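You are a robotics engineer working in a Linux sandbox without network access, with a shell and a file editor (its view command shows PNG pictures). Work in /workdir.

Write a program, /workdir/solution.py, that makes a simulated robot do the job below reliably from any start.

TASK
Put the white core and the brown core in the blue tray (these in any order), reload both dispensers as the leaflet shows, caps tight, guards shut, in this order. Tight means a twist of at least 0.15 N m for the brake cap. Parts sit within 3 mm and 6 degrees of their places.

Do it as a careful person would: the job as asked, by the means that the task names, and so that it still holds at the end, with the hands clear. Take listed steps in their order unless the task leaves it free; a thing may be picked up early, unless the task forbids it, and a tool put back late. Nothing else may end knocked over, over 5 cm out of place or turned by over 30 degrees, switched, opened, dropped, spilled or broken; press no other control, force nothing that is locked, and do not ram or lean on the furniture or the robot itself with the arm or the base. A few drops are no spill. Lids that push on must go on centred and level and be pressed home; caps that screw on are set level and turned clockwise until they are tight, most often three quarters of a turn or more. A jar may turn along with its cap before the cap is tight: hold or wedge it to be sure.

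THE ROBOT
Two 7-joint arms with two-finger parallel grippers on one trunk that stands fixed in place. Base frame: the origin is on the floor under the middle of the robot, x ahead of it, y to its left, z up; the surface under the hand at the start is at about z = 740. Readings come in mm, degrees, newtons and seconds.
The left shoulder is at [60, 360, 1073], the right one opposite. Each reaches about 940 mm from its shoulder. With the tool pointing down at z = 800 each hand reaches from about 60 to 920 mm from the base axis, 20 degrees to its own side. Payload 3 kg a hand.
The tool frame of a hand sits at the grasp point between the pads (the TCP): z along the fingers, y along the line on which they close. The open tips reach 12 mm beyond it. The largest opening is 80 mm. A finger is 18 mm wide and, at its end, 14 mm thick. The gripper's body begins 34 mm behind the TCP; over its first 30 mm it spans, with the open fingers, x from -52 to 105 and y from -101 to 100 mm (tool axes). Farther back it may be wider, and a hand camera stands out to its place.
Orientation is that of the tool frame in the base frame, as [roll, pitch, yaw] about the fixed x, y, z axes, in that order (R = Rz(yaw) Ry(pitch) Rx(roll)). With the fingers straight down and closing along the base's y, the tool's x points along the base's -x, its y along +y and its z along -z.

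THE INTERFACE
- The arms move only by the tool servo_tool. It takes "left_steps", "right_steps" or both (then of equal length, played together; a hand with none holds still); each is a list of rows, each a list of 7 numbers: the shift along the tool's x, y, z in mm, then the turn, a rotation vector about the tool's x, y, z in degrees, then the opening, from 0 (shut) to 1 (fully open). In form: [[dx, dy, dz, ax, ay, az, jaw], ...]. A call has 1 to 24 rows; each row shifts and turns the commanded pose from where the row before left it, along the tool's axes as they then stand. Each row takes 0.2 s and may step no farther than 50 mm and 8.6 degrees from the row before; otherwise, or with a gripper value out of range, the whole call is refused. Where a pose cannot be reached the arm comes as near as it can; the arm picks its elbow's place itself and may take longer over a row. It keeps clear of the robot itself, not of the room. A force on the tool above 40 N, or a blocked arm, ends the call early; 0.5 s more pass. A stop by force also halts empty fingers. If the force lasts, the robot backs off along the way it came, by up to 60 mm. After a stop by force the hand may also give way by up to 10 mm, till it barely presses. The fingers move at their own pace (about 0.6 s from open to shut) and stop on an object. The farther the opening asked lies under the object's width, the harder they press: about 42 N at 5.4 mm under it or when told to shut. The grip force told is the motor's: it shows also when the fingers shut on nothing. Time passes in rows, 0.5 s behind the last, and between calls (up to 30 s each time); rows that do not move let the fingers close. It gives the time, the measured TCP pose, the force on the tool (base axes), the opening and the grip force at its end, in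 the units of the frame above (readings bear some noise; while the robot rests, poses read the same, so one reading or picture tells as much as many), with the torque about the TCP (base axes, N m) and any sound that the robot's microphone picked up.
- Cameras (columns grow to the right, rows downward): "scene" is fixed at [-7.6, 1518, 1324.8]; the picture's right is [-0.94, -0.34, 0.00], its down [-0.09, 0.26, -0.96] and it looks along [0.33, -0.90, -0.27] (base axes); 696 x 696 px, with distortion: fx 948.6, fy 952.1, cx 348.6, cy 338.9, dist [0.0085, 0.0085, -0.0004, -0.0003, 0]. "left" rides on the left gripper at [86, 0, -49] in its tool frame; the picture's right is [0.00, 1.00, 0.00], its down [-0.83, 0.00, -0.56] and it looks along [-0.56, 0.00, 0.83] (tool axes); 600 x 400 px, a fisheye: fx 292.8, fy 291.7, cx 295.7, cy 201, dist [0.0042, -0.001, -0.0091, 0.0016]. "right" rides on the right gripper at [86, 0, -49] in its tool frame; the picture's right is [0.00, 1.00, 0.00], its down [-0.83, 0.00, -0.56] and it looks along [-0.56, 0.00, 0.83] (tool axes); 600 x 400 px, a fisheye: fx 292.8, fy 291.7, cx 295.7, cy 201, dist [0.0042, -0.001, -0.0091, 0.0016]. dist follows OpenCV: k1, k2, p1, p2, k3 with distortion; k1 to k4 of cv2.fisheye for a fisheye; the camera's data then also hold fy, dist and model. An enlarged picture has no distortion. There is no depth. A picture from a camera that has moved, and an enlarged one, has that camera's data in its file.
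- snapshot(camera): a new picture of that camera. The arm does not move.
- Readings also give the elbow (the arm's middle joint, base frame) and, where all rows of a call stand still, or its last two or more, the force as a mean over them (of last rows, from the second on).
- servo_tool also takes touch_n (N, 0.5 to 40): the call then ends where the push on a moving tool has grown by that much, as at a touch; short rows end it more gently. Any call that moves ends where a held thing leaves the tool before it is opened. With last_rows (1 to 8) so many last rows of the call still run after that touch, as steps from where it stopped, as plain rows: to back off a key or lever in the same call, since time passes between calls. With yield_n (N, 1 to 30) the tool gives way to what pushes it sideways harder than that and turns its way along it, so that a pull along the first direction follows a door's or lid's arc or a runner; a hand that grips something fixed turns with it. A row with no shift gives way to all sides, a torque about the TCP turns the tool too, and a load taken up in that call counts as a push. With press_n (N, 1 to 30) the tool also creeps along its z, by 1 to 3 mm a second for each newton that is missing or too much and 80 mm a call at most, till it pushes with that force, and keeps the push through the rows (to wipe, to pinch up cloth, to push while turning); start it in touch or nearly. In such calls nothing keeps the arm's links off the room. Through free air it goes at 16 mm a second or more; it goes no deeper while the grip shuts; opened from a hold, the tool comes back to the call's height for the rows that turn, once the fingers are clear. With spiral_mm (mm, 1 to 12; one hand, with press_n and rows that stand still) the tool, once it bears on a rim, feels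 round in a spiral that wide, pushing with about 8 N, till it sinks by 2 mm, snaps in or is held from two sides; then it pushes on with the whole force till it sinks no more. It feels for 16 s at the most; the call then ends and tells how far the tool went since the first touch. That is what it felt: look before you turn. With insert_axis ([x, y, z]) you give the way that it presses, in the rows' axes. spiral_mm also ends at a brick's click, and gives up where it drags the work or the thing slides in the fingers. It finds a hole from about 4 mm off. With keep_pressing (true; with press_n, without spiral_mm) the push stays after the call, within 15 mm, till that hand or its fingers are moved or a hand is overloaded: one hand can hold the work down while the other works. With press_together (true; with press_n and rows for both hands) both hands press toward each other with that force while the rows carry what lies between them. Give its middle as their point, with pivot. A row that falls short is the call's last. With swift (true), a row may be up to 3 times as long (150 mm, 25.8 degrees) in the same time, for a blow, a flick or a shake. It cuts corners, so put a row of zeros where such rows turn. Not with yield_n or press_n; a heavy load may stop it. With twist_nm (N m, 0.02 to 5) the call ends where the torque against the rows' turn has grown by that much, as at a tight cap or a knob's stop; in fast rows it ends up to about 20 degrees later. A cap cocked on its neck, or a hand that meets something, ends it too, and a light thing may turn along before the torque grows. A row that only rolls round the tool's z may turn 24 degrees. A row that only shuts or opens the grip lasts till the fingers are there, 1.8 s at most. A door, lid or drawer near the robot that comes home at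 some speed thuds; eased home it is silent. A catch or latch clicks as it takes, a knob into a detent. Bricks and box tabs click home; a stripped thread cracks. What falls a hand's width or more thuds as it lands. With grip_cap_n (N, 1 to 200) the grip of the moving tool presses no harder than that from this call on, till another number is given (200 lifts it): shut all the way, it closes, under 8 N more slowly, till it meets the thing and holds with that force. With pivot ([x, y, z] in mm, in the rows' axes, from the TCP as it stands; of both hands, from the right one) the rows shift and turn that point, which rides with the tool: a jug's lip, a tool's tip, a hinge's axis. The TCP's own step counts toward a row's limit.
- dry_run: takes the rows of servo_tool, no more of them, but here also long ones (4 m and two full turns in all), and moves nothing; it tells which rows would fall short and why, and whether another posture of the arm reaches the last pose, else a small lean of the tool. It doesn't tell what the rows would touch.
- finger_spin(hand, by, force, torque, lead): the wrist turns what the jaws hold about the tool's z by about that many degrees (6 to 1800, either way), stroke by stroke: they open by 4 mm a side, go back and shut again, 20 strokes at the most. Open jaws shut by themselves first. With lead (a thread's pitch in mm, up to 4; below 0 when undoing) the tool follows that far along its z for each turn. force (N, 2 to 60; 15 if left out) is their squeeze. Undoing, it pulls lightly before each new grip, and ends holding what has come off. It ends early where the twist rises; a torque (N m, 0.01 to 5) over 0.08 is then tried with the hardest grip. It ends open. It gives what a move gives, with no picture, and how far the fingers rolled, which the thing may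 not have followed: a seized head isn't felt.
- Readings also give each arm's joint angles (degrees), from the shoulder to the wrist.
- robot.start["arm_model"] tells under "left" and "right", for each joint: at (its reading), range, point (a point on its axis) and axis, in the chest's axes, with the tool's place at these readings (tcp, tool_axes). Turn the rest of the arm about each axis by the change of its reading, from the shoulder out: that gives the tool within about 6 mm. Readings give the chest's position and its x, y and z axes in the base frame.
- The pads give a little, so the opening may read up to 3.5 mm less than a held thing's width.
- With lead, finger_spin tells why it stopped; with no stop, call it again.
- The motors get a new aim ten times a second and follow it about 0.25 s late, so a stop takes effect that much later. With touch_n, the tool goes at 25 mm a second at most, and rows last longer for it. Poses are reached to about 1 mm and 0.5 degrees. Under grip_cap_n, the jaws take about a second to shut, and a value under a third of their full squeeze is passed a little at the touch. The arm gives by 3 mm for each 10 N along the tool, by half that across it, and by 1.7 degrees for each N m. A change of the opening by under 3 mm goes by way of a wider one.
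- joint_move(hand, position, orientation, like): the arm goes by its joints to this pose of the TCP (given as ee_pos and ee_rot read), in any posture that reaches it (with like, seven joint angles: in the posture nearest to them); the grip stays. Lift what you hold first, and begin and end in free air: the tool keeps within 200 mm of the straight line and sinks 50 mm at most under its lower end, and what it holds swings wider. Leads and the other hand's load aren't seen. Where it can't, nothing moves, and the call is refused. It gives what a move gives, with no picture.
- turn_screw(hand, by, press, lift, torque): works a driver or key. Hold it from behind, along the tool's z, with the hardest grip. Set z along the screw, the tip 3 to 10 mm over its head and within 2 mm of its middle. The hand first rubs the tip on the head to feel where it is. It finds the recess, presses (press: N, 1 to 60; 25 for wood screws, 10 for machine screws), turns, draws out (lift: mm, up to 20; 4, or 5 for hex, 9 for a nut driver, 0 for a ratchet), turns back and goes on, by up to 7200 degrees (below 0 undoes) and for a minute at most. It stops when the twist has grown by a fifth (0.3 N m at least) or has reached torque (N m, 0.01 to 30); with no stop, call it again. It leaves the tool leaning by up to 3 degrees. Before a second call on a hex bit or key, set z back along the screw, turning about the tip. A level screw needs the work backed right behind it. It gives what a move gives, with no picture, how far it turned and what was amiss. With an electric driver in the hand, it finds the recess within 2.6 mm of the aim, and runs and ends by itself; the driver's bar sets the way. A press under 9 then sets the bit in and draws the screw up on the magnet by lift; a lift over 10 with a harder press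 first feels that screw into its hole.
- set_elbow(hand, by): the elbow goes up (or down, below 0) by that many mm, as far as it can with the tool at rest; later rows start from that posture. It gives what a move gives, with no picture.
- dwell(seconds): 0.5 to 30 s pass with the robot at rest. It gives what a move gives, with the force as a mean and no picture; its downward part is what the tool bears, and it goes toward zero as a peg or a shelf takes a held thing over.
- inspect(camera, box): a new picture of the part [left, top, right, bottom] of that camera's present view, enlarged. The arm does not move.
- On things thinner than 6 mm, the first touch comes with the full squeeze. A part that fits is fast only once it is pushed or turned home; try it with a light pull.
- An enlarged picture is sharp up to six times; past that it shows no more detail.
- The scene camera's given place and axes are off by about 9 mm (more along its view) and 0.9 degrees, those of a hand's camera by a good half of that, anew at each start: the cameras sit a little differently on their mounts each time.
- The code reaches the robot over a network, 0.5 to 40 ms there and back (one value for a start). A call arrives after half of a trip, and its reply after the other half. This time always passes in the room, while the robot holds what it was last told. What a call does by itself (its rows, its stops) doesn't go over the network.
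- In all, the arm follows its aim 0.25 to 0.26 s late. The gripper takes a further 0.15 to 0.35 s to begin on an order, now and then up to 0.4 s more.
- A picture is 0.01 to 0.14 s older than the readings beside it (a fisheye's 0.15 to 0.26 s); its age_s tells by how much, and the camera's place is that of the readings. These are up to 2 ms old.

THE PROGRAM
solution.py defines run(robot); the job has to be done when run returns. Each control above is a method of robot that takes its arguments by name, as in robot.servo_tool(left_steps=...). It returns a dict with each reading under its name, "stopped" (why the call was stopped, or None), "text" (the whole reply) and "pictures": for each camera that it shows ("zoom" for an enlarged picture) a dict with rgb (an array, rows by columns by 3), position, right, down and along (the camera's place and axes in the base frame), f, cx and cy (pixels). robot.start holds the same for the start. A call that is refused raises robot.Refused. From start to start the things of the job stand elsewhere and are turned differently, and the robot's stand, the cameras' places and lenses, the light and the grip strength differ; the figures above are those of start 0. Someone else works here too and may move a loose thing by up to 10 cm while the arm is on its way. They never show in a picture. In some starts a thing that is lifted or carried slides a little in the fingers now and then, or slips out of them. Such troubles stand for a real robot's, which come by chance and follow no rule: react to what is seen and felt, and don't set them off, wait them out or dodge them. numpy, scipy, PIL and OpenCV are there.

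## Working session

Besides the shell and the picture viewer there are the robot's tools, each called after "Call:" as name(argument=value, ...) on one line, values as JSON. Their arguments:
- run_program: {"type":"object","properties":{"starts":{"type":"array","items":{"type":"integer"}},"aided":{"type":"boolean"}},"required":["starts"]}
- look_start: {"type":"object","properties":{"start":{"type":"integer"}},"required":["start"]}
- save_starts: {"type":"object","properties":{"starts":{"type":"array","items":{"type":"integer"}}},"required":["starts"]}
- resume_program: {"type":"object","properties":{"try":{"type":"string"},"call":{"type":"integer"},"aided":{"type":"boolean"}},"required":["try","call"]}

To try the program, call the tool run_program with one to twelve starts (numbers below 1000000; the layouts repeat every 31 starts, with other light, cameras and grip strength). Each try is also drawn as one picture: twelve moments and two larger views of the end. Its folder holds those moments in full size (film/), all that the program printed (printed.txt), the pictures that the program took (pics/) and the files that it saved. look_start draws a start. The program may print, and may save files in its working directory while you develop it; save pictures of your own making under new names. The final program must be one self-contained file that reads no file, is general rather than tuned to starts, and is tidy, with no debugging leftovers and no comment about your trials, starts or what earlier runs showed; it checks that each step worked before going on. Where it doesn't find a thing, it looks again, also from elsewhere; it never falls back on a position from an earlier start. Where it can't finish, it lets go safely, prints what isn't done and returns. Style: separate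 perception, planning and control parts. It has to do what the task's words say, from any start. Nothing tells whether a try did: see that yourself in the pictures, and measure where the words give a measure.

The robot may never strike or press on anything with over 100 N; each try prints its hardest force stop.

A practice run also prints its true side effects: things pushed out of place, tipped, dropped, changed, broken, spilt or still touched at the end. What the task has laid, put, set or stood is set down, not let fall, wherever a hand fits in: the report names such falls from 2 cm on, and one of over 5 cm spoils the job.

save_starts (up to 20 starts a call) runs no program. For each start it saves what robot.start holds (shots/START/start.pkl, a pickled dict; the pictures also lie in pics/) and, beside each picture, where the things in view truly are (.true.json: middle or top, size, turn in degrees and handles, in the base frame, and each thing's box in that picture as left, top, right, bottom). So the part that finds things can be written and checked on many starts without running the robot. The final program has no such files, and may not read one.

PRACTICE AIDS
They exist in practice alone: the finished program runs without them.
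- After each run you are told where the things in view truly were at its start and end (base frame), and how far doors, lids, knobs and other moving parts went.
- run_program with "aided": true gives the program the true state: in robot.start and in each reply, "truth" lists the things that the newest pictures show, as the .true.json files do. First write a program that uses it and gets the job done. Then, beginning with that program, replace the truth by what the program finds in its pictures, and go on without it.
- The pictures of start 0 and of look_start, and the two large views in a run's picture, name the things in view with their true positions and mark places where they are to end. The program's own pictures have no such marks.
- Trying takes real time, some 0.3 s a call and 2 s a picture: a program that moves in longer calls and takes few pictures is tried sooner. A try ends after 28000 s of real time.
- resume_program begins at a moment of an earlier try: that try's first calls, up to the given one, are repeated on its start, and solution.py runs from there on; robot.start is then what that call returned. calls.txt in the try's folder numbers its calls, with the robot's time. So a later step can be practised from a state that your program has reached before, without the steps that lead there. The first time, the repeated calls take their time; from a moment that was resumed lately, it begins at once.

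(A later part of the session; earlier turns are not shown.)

View /workdir/v/a.png

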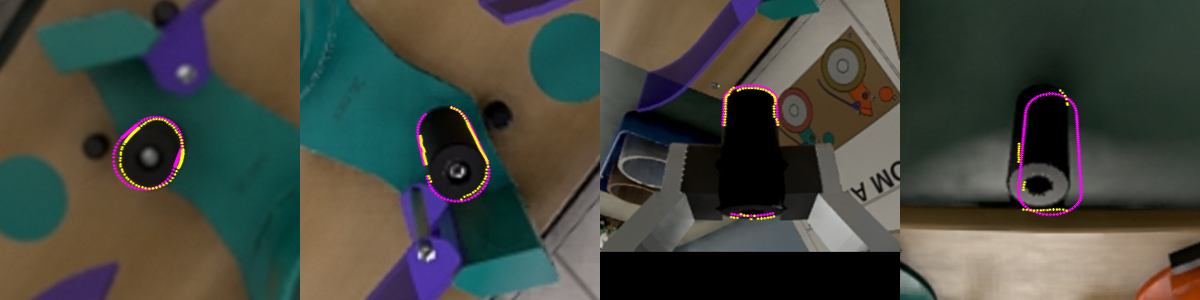

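```bash
cd /workdir; ls; wc -l src/*.py dbg.py; cat src/a_*.py src/b_*.py
```

```text
__pycache__
build.sh
cache
dbg.py
dev.py
ed.py
ex.py
ex2.py
ex3.py
ex_base.py
lg.sh
mont.py
o1
o1.txt
o2
o2.txt
old
pics
prep.py
runs
shots
sim.py
solution.py
src
start0
t1.py
t10.py
t11.py
t12.py
t13.py
t14.py
t2.py
t20.py
t21.py
t22.py
t23.py
t24.py
t25.py
t26.py
t27.py
t28.py
t3.py
t4.py
t5.py
t6.py
t7.py
t8.py
t9.py
v
  141 src/a_geometry.py
  152 src/b_parts.py
  109 src/c_view.py
  136 src/d_edges.py
  116 src/e_looks.py
  288 src/f_find.py
  148 src/g_plan.py
  219 src/h_moves.py
  149 src/i_control.py
  428 src/j_work.py
   83 dbg.py
 1969 total
"""Reload two hand tape dispensers as the leaflet shows.

Parts of this file: geometry and part models, perception, planning, control, the job.
Lengths are in mm and angles in degrees; a pose is a 4 x 4 matrix in the base frame.
"""
from collections import Counter
from contextlib import suppress
from functools import lru_cache, partial
from itertools import product
from types import SimpleNamespace as Plan

import cv2
import numpy as np
from scipy.optimize import least_squares
from scipy.spatial.transform import Rotation

# ======================================================================== geometry

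UP = np.array([0.0, 0.0, 1.0])


class Trouble(Exception):
    """A step did not work out; it may be tried again."""


class Dropped(Trouble):
    """The thing in the hand has left it."""


class Lost(Exception):
    """There is no use in trying again."""


def rot(axis, degrees):
    return Rotation.from_euler(axis, degrees, degrees=True).as_matrix()


def rotvec(R):
    return Rotation.from_matrix(R).as_rotvec(degrees=True)


def from_rotvec(v):
    return Rotation.from_rotvec(v, degrees=True).as_matrix()


def pose(p=(0, 0, 0), R=None):
    T = np.eye(4)
    T[:3, 3] = p
    if R is not None:
        T[:3, :3] = R
    return T


def flat(x, y, z, yaw=0.0):
    """Pose of a thing that stands upright."""
    return pose((x, y, z), rot("z", yaw))


def shifted(T, shift):
    return pose(T[:3, 3] + shift, T[:3, :3])


def inv(T):
    return pose(-T[:3, :3].T @ T[:3, 3], T[:3, :3].T)


def apply(T, points):
    return np.asarray(points, float) @ T[:3, :3].T + T[:3, 3]


def unit(v):
    v = np.asarray(v, float)
    return v / np.maximum(np.linalg.norm(v, axis=-1, keepdims=True), 1e-9)


def wrap(degrees):
    return (degrees + 180.0) % 360.0 - 180.0


def heading(degrees):
    a = np.radians(degrees)
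    return np.stack([np.cos(a), np.sin(a), np.zeros_like(a)], axis=-1)


def bearing(v):
    return float(np.degrees(np.arctan2(v[1], v[0])))


def yaw_of(T):
    return bearing(T[:3, 0])


def angle_between(a, b):
    return float(np.degrees(np.arccos(np.clip(unit(a) @ unit(b), -1, 1))))


def tilt_of(T):
    return angle_between(T[:3, 2], UP)


def gap_xy(a, b):
    return float(np.linalg.norm(np.asarray(a)[:2] - np.asarray(b)[:2]))


def distance(a, b):
    """Between the origins of two poses."""
    return float(np.linalg.norm(a[:3, 3] - b[:3, 3]))


def turn_between(a, b):
    """The smallest rotation that takes direction a to direction b."""
    return from_rotvec(unit(np.cross(a, b)) * angle_between(a, b))


def pointing_down(yaw, lean=0.0):
    """Tool axes with the fingers down. At yaw 0 the camera is on the robot's side; lean raises it."""
    return rot("z", yaw) @ np.diag([-1.0, 1.0, -1.0]) @ rot("y", lean)


def tool_yaw(T):
    return bearing(T[:3, 1]) - 90.0


def raised(T, height):
    return shifted(T, UP * height)


def ring(radius, z, count=48, start=0.0, end=360.0, centre=(0, 0)):
    a = np.linspace(start, end, count, endpoint=(end - start) < 360)
    return heading(a) * radius + [centre[0], centre[1], z]


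def prism(outline, z0, z1):
    outline = np.asarray(outline, float)[:, :2]
    return np.vstack([np.c_[outline, np.full(len(outline), z)] for z in (z0, z1)])


def rectangle(length, width, centre=(0, 0), yaw=0.0):
    corners = np.array([[1, 1, 0], [-1, 1, 0], [-1, -1, 0], [1, -1, 0]]) * [length / 2, width / 2, 0]
    return apply(flat(centre[0], centre[1], 0, yaw), corners)[:, :2]



# ======================================================================== the parts
# A solid is the vertex array of a convex block; a part is a list of solids in its own frame,
# whose origin is the middle of its foot.


def top_of(solid):
    return float(solid[:, 2].max())


def disc(radius, z0, z1, centre=(0, 0)):
    return prism(ring(radius, 0, 24 if radius < 20 else 60, centre=centre), z0, z1)


def strip(one_side, other_side, z0, z1):
    """Blocks that fill the space between two lines of equally many points."""
    a, b = np.asarray(one_side, float), np.asarray(other_side, float)
    return [prism([a[i], a[i + 1], b[i + 1], b[i]], z0, z1) for i in range(len(a) - 1)]


def band(inner, outer, z0, z1, start=0.0, end=359.99):
    count = int((end - start) / 15) + 2
    return strip(ring(inner, 0, count, start, end), ring(outer, 0, count, start, end), z0, z1)


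def box(x, y, z):
    return prism([(x[0], y[0]), (x[1], y[0]), (x[1], y[1]), (x[0], y[1])], *z)


TABLE_Z = 740.0

# The board's frame is that of the right-hand nest, on the board's top, with x toward the leaflet.
BOARD_THICKNESS = 12.2
BOARD_SLAB = box((-55, 145), (-152, 264), (-BOARD_THICKNESS, 0))
NEST_Y = {"teal": 0.0, "orange": 190.0}
NEST_DOT, NEST_DOT_RADIUS = (114.9, 47.95), 15.9
NEST_STOPS = ([apply(flat(0, 0, 0, a), np.vstack([box((44.6, 53), (-8, 8), (0, 0))[:4],
                                                  box((46.5, 53), (-8, 8), (7.5, 7.5))[:4]]))
               for a in (70, 145, -145, -70)]
              + [np.vstack([disc(4.4, 0, 6.7, peg), ring(3.1, 8.9, 24, centre=peg)])
                 for peg in ((103.4, 17.2), (109.9, -32.7))])
BOARD_STOPS = [stop + [0, y, 0] for y in NEST_Y.values() for stop in NEST_STOPS]
LEAFLET = [box((146 + 4 * i, 345), (-165, 268), (-BOARD_THICKNESS, 7.0 * i)) for i in range(38)]
RACK = box((-192, -92), (-146, -102), (-BOARD_THICKNESS, 1.8))
RACK_PINS = [disc(2.5, 0, 15, (x, -124)) for x in (-170, -114)]
TABLE_TOP = box((-243, 340), (-465, 568), (-BOARD_THICKNESS, -BOARD_THICKNESS))
WALL_X, SILL_X, SILL_Z = 340.0, 280.0, 285.0

# A dispenser's frame is in the middle of its hub, with x toward the blade.
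SEAT_Z = 12.0
HUB_TOP, CAP_SEAT, STUD_TOP = 46.0, 50.3, 61.0
PIN, PIN_TOP = (86.8, 3.6), 46.0
HINGE = (92.0, -21.2)
PLATE_X = (25, 35, 42, 52, 60, 68, 80, 89, 93, 105, 119)
PLATE = [disc(43.9, 0, 3.7)] + strip(
    np.c_[PLATE_X, (35, 28.3, 23.2, 19.6, 16.8, 15.6, 16.5, 17.1, 16.0, 7.1, -0.3)],
    np.c_[PLATE_X, (-33, -29.7, -27.9, -26.3, -25.4, -24.7, -23.7, -25.3, -26.3, -27, -24)], 0, 3.7)
HUB_INNER, HUB_OUTER, HUB_RIM = 33.7, 36.9, 44.6
HUB = [s for a in (0, 180) for s in band(HUB_INNER, HUB_OUTER, 0, HUB_RIM, a - 52, a + 52)]
NOSE = prism([(132.3, -9), (120.5, -3), (104.5, -19.5), (104.7, -26.5), (116.3, -26.5)], 0, 50)
FITTINGS = [disc(7, 0, 46.6), disc(3, 0, STUD_TOP), disc(3, 0, PIN_TOP, PIN), disc(8, 5, 51, HINGE)]

# The guard in the frame of its hinge, as it stands at GUARD_OPEN degrees; at 0 it is home.
GUARD_OPEN, GUARD_TOP = 70.0, 49.5
GUARD_FACE = np.array([(13, 3.2), (10.6, -33.8), (7.7, -68.8), (6.3, -78.8), (4.3, -88.8), (1.2, -98.8),
                       (-3.7, -108.8), (-9, -116.3), (-14.5, -122.8)])
GUARD = strip(GUARD_FACE, GUARD_FACE - [2.2, 0], SEAT_Z, GUARD_TOP)

CORE_INNER, CORE_OUTER, CORE_HEIGHT = 37.8, 42.5, 36.0
ROLL_INNER, ROLL_OUTER, ROLL_HEIGHT = 38.1, 60.0, 35.0
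ROLLER_RADIUS, ROLLER_HEIGHT = 8.5, 36.0
END_OVER_END = pose(UP * ROLLER_HEIGHT, rot("x", 180))
CAP_RADIUS, KNOB_RADIUS, CAP_HEIGHT = 43.0, 15.0, 23.0
TRAY_SIZE, TRAY_HEIGHT, TRAY_FLOOR = (215.0, 115.0), 29.5, 4.0
TRAY_OUTSIDE = np.vstack([ring(9, z, 4, a, a + 90, corner) for size, z in (((188, 89), 0), ((197, 97), TRAY_HEIGHT))
                          for a, corner in zip((0, 90, 180, 270), rectangle(*size))])

SOLIDS = {
    "dispenser": PLATE + HUB + [NOSE] + FITTINGS,
    "core": band(CORE_INNER, CORE_OUTER, 0, CORE_HEIGHT),
    "roll": band(ROLL_INNER, ROLL_OUTER, 0, ROLL_HEIGHT),
    "roller": [disc(ROLLER_RADIUS, 0, ROLLER_HEIGHT)],
    "cap": [disc(CAP_RADIUS, 0, 3), disc(KNOB_RADIUS, 0, CAP_HEIGHT)],
    "tray": strip(rectangle(*TRAY_SIZE)[[0, 1, 2, 3, 0]],
                  rectangle(205, 105)[[0, 1, 2, 3, 0]], 0, TRAY_HEIGHT),
}


def guard_frame(angle):
    return flat(*HINGE, 0, angle - GUARD_OPEN)


class Thing:
    """A loose part: its kind and colour, and its pose once it has been seen."""

    def __init__(self, colour, kind, T=None):
        self.colour, self.kind, self.pose = colour, kind, T
        self.guard = GUARD_OPEN if kind == "dispenser" else None
        self.last_pose = T  # kept while the thing is out of sight
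        self.base = None  # the dispenser or tray that carries it
        self.goal, self.held = None, False

    def __str__(self):
        return f"the {self.colour} {self.kind}"

    def guard_solids(self, T):
        return [] if self.guard is None else [apply(T @ guard_frame(self.guard), s) for s in GUARD]

    def solids(self, T=None):
        """In the base frame, for the thing where it is or at pose T."""
        T = self.pose if T is None else T
        return [apply(T, s) for s in SOLIDS[self.kind]] + self.guard_solids(T)

    def middle(self, T=None):
        centre = {"dispenser": (42, -5, 25), "cap": (0, 0, 10)}.get(self.kind, (0, 0, 18))
        return apply(self.pose if T is None else T, centre)

    def motion_since(self, T):
        """The rigid motion that brought the thing from pose T to where it is, less a round thing's spin."""
        if not self.round:
            return self.pose @ inv(T)
        axis = self.pose[:3, 2] * np.sign(self.pose[:3, 2] @ T[:3, 2] + 1e-9)
        return pose(self.middle(), turn_between(T[:3, 2], axis)) @ pose(-self.middle(T))

    @property
    def done(self):
        return self.goal is not None and self.goal.met(self)

    @property
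    def round(self):
        return self.kind not in ("dispenser", "tray")

    @property
    def radius(self):
        return {"dispenser": 95, "core": 48, "roll": 65, "roller": 22, "cap": 46, "tray": 125}[self.kind]


# The hand in the tool frame. The camera's axes are right, down and along its view.
TIP = 12.0
FULL_OPENING = 80.0
CAMERA_MOUNT = pose((86, 0, -49), rot("y", -34.23) @ rot("z", 90))


def hand_boxes(opening):
    """(x range, y range, z range) of the blocks of the hand and wrist."""
    finger = [((-9, 9), (0, 14.2), (-6, TIP)), ((-9.5, 9.5), (5, 19.5), (-14, -6)),
              ((-10, 10), (9, 25.5), (-35, -14))]
    fingers = [(x, sorted(side * (np.array(y) + opening / 2)), z) for x, y, z in finger for side in (1, -1)]
    return fingers + [((-20, 20), (-101, 101), (-112, -34.6)), ((-53, -20), (-18, 18), (-82, -45)),
                      ((70, 108), (-13, 13), (-82, -49)), ((20, 70), (-13, 13), (-112, -75)),
                      ((-45, 45), (-45, 45), (-125, -105)), ((-80, 80), (-80, 80), (-260, -125))]
```

```bash
cd /workdir; cat src/c_*.py src/d_*.py src/e_*.py
```

```text
# ======================================================================== perception: pictures


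class View:
    """A hand camera's picture, with the tool's pose, the camera's pose on the tool and the fingers' opening."""

    def __init__(self, picture, tool, mount, opening):
        self.rgb = np.asarray(picture["rgb"])
        self.f, self.cx, self.cy = picture["f"], picture["cx"], picture["cy"]
        self.fy = picture.get("fy", self.f)
        self.fisheye = np.asarray(picture["dist"], float) if picture.get("model") == "fisheye" else None
        self.tool, self.pose = tool, tool @ mount
        self.smooth = cv2.GaussianBlur(self.rgb.astype(np.float32), (0, 0), 0.7)
        self.free_range = self.range_to_hand(opening)

    @property
    def eye(self):
        return self.pose[:3, 3]

    def project(self, points, camera=None):
        """Pixel places of base-frame points."""
        q = apply(inv(self.pose if camera is None else camera), points)
        if self.fisheye is None:
            scale = 1.0 / np.maximum(q[..., 2], 1.0)
        else:
            r = np.maximum(np.hypot(q[..., 0], q[..., 1]), 1e-9)
            t = np.arctan2(r, q[..., 2])
            scale = t * (1 + sum(k * t ** (2 * i + 2) for i, k in enumerate(self.fisheye))) / r
        return np.stack([self.cx + self.f * q[..., 0] * scale, self.cy + self.fy * q[..., 1] * scale], -1)

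    def rays(self, pixels):
        xy = (np.asarray(pixels, float) - [self.cx, self.cy]) / [self.f, self.fy]
        if self.fisheye is None:
            d = np.concatenate([xy, np.ones_like(xy[..., :1])], -1)
        else:
            r = np.maximum(np.linalg.norm(xy, axis=-1, keepdims=True), 1e-9)
            t = r
            for _ in range(5):
                t = r / (1 + sum(k * t ** (2 * i + 2) for i, k in enumerate(self.fisheye)))
            d = np.concatenate([xy / r * np.sin(t), np.cos(t)], -1)
        return unit(d) @ self.pose[:3, :3].T

    def range_to_hand(self, opening):
        """For every fourth pixel, how far the camera sees before it meets its own hand."""
        h, w = self.rgb.shape[:2]
        pixels = np.dstack(np.meshgrid(np.arange(1.5, w + 2, 4), np.arange(1.5, h + 2, 4)))
        rays = self.rays(pixels)
        direction, origin = rays @ self.tool[:3, :3] + 1e-9, apply(inv(self.tool), self.eye)
        free = np.full(pixels.shape[:2], np.inf)
        for block in hand_boxes(opening)[:7]:
            meets = (np.array(block) + [-2.0, 2.0] - origin[:, None]) / direction[..., None]
            enters, leaves = meets.min(-1).max(-1), meets.max(-1).min(-1)
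            free = np.where((enters < leaves) & (enters > 0), np.minimum(free, enters), free)
        if self.fisheye is not None:
            free[np.hypot(pixels[..., 0] - self.cx, pixels[..., 1] - self.cy) > 1.03 * w / 2] = 0
        return free

    def shows(self, points, margin=2):
        """Which points lie in the picture and are not behind the hand."""
        h, w = self.rgb.shape[:2]
        offset = np.asarray(points, float) - self.eye
        u, v = np.moveaxis(self.project(points), -1, 0)
        inside = (u >= margin) & (u < w - 1 - margin) & (v >= margin) & (v < h - 1 - margin)
        free = self.free_range[np.clip(v, 0, h - 1).astype(int) // 4, np.clip(u, 0, w - 1).astype(int) // 4]
        return inside & (offset @ self.pose[:3, 2] > 1) & (np.linalg.norm(offset, axis=-1) < free)

    def pixel_size(self, point):
        """How many mm a pixel spans there."""
        return float(np.linalg.norm(point - self.eye) / self.f)

    def mask(self, solids):
        """For each pixel, the top height of the highest of these base-frame solids that covers it, or 0."""
        covered = np.zeros(self.rgb.shape[:2], np.float32)
        for solid in sorted(solids, key=top_of):
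            if ((solid - self.eye) @ self.pose[:3, 2]).min() > 5:
                corners = np.clip(self.project(solid), -4000, 4000) * 8
                cv2.fillConvexPoly(covered, cv2.convexHull(corners.astype(np.int32)), top_of(solid), shift=3)
        return covered

    def sample(self, pixels, image=None):
        grid = np.asarray(pixels, np.float32)
        return cv2.remap(self.smooth if image is None else image, grid[..., 0], grid[..., 1],
                         cv2.INTER_LINEAR, borderMode=cv2.BORDER_REPLICATE)


class Grid:
    """Square cells over a part of the table: rows run along x, columns along y."""

    def __init__(self, low, high, step):
        self.low, self.step = np.asarray(low, float)[:2], step
        self.shape = tuple(np.ceil((np.asarray(high)[:2] - self.low) / step).astype(int) + 1)

    def points(self, z):
        rows, columns = np.indices(self.shape)
        return self.place(rows, columns, np.full(self.shape, float(z)))

    def place(self, row, column, z):
        return np.stack([self.low[0] + row * self.step, self.low[1] + column * self.step, z], -1)

    def cells(self, points):
        """Row and column indices of base-frame points."""
        index = np.rint((np.asarray(points)[..., :2] - self.low) / self.step).astype(int)
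        return tuple(np.moveaxis(np.clip(index, 0, np.array(self.shape) - 1), -1, 0))

    def fill(self, image, solid, value):
        """Paint the cells under a convex solid."""
        corners = (solid[:, :2] - self.low)[:, ::-1] / self.step * 8
        cv2.fillConvexPoly(image, cv2.convexHull(np.rint(corners).astype(np.int32)), value, shift=3)

# ======================================================================== perception: fitting edges
# A model is a function (pose, view) -> list of Edges. Edge points are in the thing's own frame and
# run counterclockwise round the side that `cue` rates higher; with no cue any change of colour counts.
# Where `inside` is given, it has to accept the colour on that side.


class Edges:
    def __init__(self, points, ahead, cue=None, inside=None):
        self.points, self.ahead, self.cue, self.inside = points, ahead, cue, inside

    def only(self, keep):
        return Edges(self.points[keep], self.ahead[keep], self.cue, self.inside)


def arc(radius, z, cue=None, start=0.0, end=360.0, centre=(0, 0), hole=False):
    count = int(max(16, radius * 2.5) * (end - start) / 360) + 2
    turn = -0.5 if hole else 0.5
    return Edges(ring(radius, z, count, start, end, centre),
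                 ring(radius, z, count, start + turn, end + turn, centre), cue)


def loop(corners, cue=None, spacing=2.0):
    """Points at even steps along a closed line."""
    corners = np.vstack([corners, corners[:1]])
    travelled = np.r_[0, np.cumsum(np.linalg.norm(np.diff(corners, axis=0), axis=1))]
    stations = np.arange(spacing / 2, travelled[-1], spacing)
    side = np.searchsorted(travelled, stations) - 1
    along = unit(corners[side + 1] - corners[side])
    points = corners[side] + along * (stations - travelled[side])[:, None]
    return Edges(points, points + 0.2 * along, cue)


def across(view, T, edges):
    """Pixel places of edge points, and the unit steps along the edge and out of it."""
    at = view.project(apply(T, edges.points))
    along = unit(view.project(apply(T, edges.ahead)) - at)
    return at, along, np.stack([-along[:, 1], along[:, 0]], -1)


def silhouette(solids, T, view, cue=None, inside=None, spacing=2.0):
    """The outline of a group of solids."""
    rims = []
    for solid in solids:
        pixels = view.project(apply(T, solid)).astype(np.float32)
        rims.append(loop(solid[cv2.convexHull(pixels, clockwise=True, returnPoints=False)[:, 0]], spacing=spacing))
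    edges = Edges(np.vstack([r.points for r in rims]), np.vstack([r.ahead for r in rims]), cue, inside)
    at, _, outward = across(view, T, edges)
    covered = view.mask([apply(T, s) for s in solids])
    return edges.only(view.sample((at + 2.5 * outward)[None], covered)[0] == 0)


def find_edges(view, T, edges, reach, least=6.0):
    """Search across the drawn edges, `reach` pixels each way: (points, pixels, normals, number tried)."""
    edges = edges.only(view.shows(apply(T, edges.points), 4))
    points = edges.points
    a, along, normal = across(view, T, edges)
    if not len(a):
        return points, a, a, 0
    s = np.arange(-reach - 2, reach + 2.01, 0.5)
    line = a[:, None] + s[None, :, None] * normal[:, None]
    profile = sum(view.sample(line + k * along[:, None]) for k in (-1.5, 0, 1.5)) / 3
    if edges.cue is None:
        step = np.linalg.norm(profile[:, :-4] - profile[:, 4:], axis=-1) / np.sqrt(3)
    else:
        value = edges.cue(profile)
        step = value[:, :-4] - value[:, 4:]
    if edges.inside is not None:
        step = step * edges.inside(view.sample(line - 2.5 * normal[:, None]))[:, 2:-2]
    s = s[2:-2]
    left, mid, right = step[:, :-2], step[:, 1:-1], step[:, 2:]
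    peaks = np.where((mid >= left) & (mid > right) & (mid > least), np.sqrt(np.maximum(mid, 0)), 0)
    best = np.argmax(peaks * np.exp(-(s[1:-1] / (1.5 * reach)) ** 2), 1)
    i = np.arange(len(a))
    bend = np.minimum(left[i, best] - 2 * mid[i, best] + right[i, best], -1e-6)
    offset = s[1:-1][best] + 0.25 * (left[i, best] - right[i, best]) / bend
    found = peaks[i, best] > 0
    return points[found], (a + offset[:, None] * normal)[found], normal[found], len(a)


class Fit:
    """Result of a fit: parameters, the share of drawn edge points that met an edge, and how many did."""

    def __init__(self, x, share, count):
        self.x, self.share, self.count, self.pose = x, share, count, None


def tamed(misses, scale):
    """Misses, of which those far beyond `scale` count little in a sum of squares."""
    return np.sign(misses) * scale * np.sqrt(np.log1p((misses / scale) ** 2))


def fit_edges(views, model, place, slack, reaches, camera=None):
    """Fit parameters x, which start at zero and are held loosely to it within `slack`.

    place(x) is the thing's pose; camera(x, view), if given, is the pose of a view's camera.
    """
    slack = np.asarray(slack, float)
    x = np.zeros(len(slack))
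    for reach in reaches:
        matches, tried = [], 0
        for view in views:
            if camera is not None:
                view.pose = camera(x, view)
            found = [find_edges(view, place(x), edges, reach) for edges in model(place(x), view)]
            tried += sum(f[3] for f in found)
            matches.append([view] + [np.vstack([f[k] for f in found]) for k in range(3)])

        def misses(y):
            T = place(y)
            return np.concatenate([((v.project(apply(T, p), camera and camera(y, v)) - u) * n).sum(1)
                                   for v, p, u, n in matches])

        if sum(len(m[1]) for m in matches) < 12:
            return Fit(x, 0.0, 0)
        x = least_squares(lambda y: np.r_[tamed(misses(y), max(0.6, reach / 5)), y / slack], x,
                          x_scale=slack, max_nfev=25).x
    count = int((np.abs(misses(x)) < 1.3).sum())
    return Fit(x, count / max(tried, 1), count)


def fit_pose(views, model, guess, slack, reaches=(14, 8, 4, 3), frame=None):
    """Refine a pose. slack: how far it may be off along and about the axes of `frame`; 0 fixes it."""
    slack = np.asarray(slack, float)
    free = slack > 0
    frame = pose(guess[:3, 3]) if frame is None else frame
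    local = inv(frame) @ guess

    def place(x):
        full = np.zeros(6)
        full[free] = x
        return frame @ pose(full[:3], from_rotvec(full[3:])) @ local

    fit = fit_edges(views, model, place, slack[free], reaches)
    fit.pose = place(fit.x)
    return fit


# ======================================================================== perception: how the parts look


def darkness(rgb):
    return -rgb.mean(-1)


def paleness(rgb):
    return rgb.min(-1)


def channels(red, green, blue):
    return lambda rgb: rgb @ np.array([red, green, blue], np.float32)


# What rises at a part's edge, from whatever may lie behind it to the part.
TINT = {"orange": channels(0.7, -0.7, 0), "teal": channels(-0.7, 0.35, 0.35), "purple": channels(0, -0.7, 0.7),
        "blue": channels(-0.7, 0, 0.7), "red": channels(0.7, -0.7, 0), "yellow": channels(0.35, 0.35, -0.7),
        "grey": paleness, "black": channels(0.42, -1.84, 0.42)}

# Hue, its spread and the least saturation.
HUES = {"orange": (17, 10, 0.5), "teal": (176, 14, 0.3), "purple": (250, 18, 0.3), "blue": (218, 14, 0.25),
        "red": (5, 9, 0.3), "yellow": (48, 9, 0.45), "brown": (32, 12, 0.25)}


def ramp(value, zero_at, one_at):
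    return np.clip((value - zero_at) / (one_at - zero_at), 0, 1)


def likeness(rgb, colour):
    """How well pixels show a colour, from 0 to 1."""
    hue, saturation, value = np.moveaxis(cv2.cvtColor(rgb.astype(np.float32), cv2.COLOR_RGB2HSV), -1, 0)
    if colour == "black":
        green, warm = (channels(*mix)(rgb) / (rgb.mean(-1) + 20) for mix in ((-0.5, 1, -0.5), (1, 0, -1)))
        return ramp(green, 0.11, 0.03) * ramp(np.abs(warm), 0.6, 0.4) * ramp(value, 125, 45)
    if colour in ("white", "grey"):
        return ramp(saturation, 0.28, 0.18) * ramp(value, 50, 110)
    middle, spread, least = HUES[colour]
    return np.exp(-(wrap(hue - middle) / spread) ** 2) * ramp(saturation, least, least + 0.15)


def board_edges(T, view):
    dots = [arc(NEST_DOT_RADIUS, 0, TINT[colour], centre=np.add(NEST_DOT, (0, y))) for colour, y in NEST_Y.items()]
    return dots + [silhouette(BOARD_STOPS, T, view, darkness)]


def part_edges(thing, T, view):
    cue = TINT.get(thing.colour)
    if thing.kind == "core":
        return [arc(CORE_OUTER, CORE_HEIGHT), arc(CORE_INNER, CORE_HEIGHT, hole=True)]
    if thing.kind == "roll":
        return [silhouette([disc(ROLL_OUTER, 0, ROLL_HEIGHT)], T, view, cue), arc(ROLL_INNER, ROLL_HEIGHT, hole=True)]
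    if thing.kind == "cap":
        return [silhouette(SOLIDS["cap"], T, view, cue), arc(KNOB_RADIUS, CAP_HEIGHT)]
    if thing.kind == "tray":
        return [silhouette([TRAY_OUTSIDE], T, view, cue, spacing=4.0)]
    if thing.kind == "roller":
        return [silhouette(SOLIDS["roller"], T, view, cue, lambda rgb: ramp(likeness(rgb, "black"), 0.1, 0.4), 1.0)]
    rims = [arc(radius, HUB_RIM, cue, a - 48, a + 48, hole=radius == HUB_INNER)
            for radius in (HUB_INNER, HUB_OUTER) for a in (0, 180)]
    return [silhouette(PLATE + HUB + [NOSE], T, view, cue)] + rims


def guard_edges(T, view):
    return [silhouette(GUARD, T, view, TINT["purple"])]


class Covers:
    """Base-frame solids that hide what lies behind and under their tops."""

    def __init__(self, solids):
        self.solids, self.masks = solids, {}

    def leave(self, view, points):
        """Which of these points the view shows."""
        if view not in self.masks:
            self.masks[view] = cv2.dilate(view.mask(self.solids), np.ones((5, 5), np.uint8))
        return view.shows(points) & (view.sample(view.project(points)[None], self.masks[view])[0] < points[:, 2] + 4)

    def trim(self, model, T, view):
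        """What is left of an edge model."""
        return [edges.only(self.leave(view, apply(T, edges.points))) for edges in model(T, view) if len(edges.points)]


def patch(xs, ys, z):
    return np.array([(x, y, z) for x in xs for y in ys], float)


def rings(radii, z, count=24):
    return np.vstack([ring(radius, z, count) for radius in radii])


class Pattern:
    """Points that show a part's colour from above, points beside it that do not, and the turns that differ."""

    def __init__(self, inside, outside, yaws=(0,), resting=np.eye(4)):
        self.inside, self.outside, self.yaws, self.resting = inside, outside, yaws, resting


ON_ITS_SIDE = pose((-ROLLER_HEIGHT / 2, 0, ROLLER_RADIUS), rot("y", 90))
PATTERNS = {
    "dispenser": [Pattern(np.vstack([rings((14, 28), 12, 12), patch(range(52, 81, 7), (-16, -5, 6), 4),
                                     patch((95, 102), (-2, 4), 4), patch((115, 119), (-16, -12), 50)]),
                          np.vstack([ring(58, 0, 16, 50, 310), patch(range(60, 121, 12), (-42, 32), 0)]),
                          range(0, 360, 6))],
    "core": [Pattern(ring(40.2, CORE_HEIGHT), rings((31, 50), CORE_HEIGHT))],
    "roll": [Pattern(rings((50, 56), ROLL_HEIGHT), rings((25, 70), ROLL_HEIGHT))],
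    "cap": [Pattern(rings((24, 37), 3), ring(52, 3))],
    "tray": [Pattern(patch(range(-100, 101, 10), range(-50, 51, 10), 15),
                     loop(prism(rectangle(245, 145), 15, 15)[:4], spacing=8).points, range(0, 180, 5))],
    "roller": [Pattern(np.vstack([ring(4, z, 6) for z in (8, 18, 28)]), ring(20, 18)),
               Pattern(patch(range(-14, 15, 4), (-5, 0, 5), 10),
                       loop(prism(rectangle(50, 30), 10, 10)[:4], spacing=4).points, range(0, 180, 15), ON_ITS_SIDE)],
}
```

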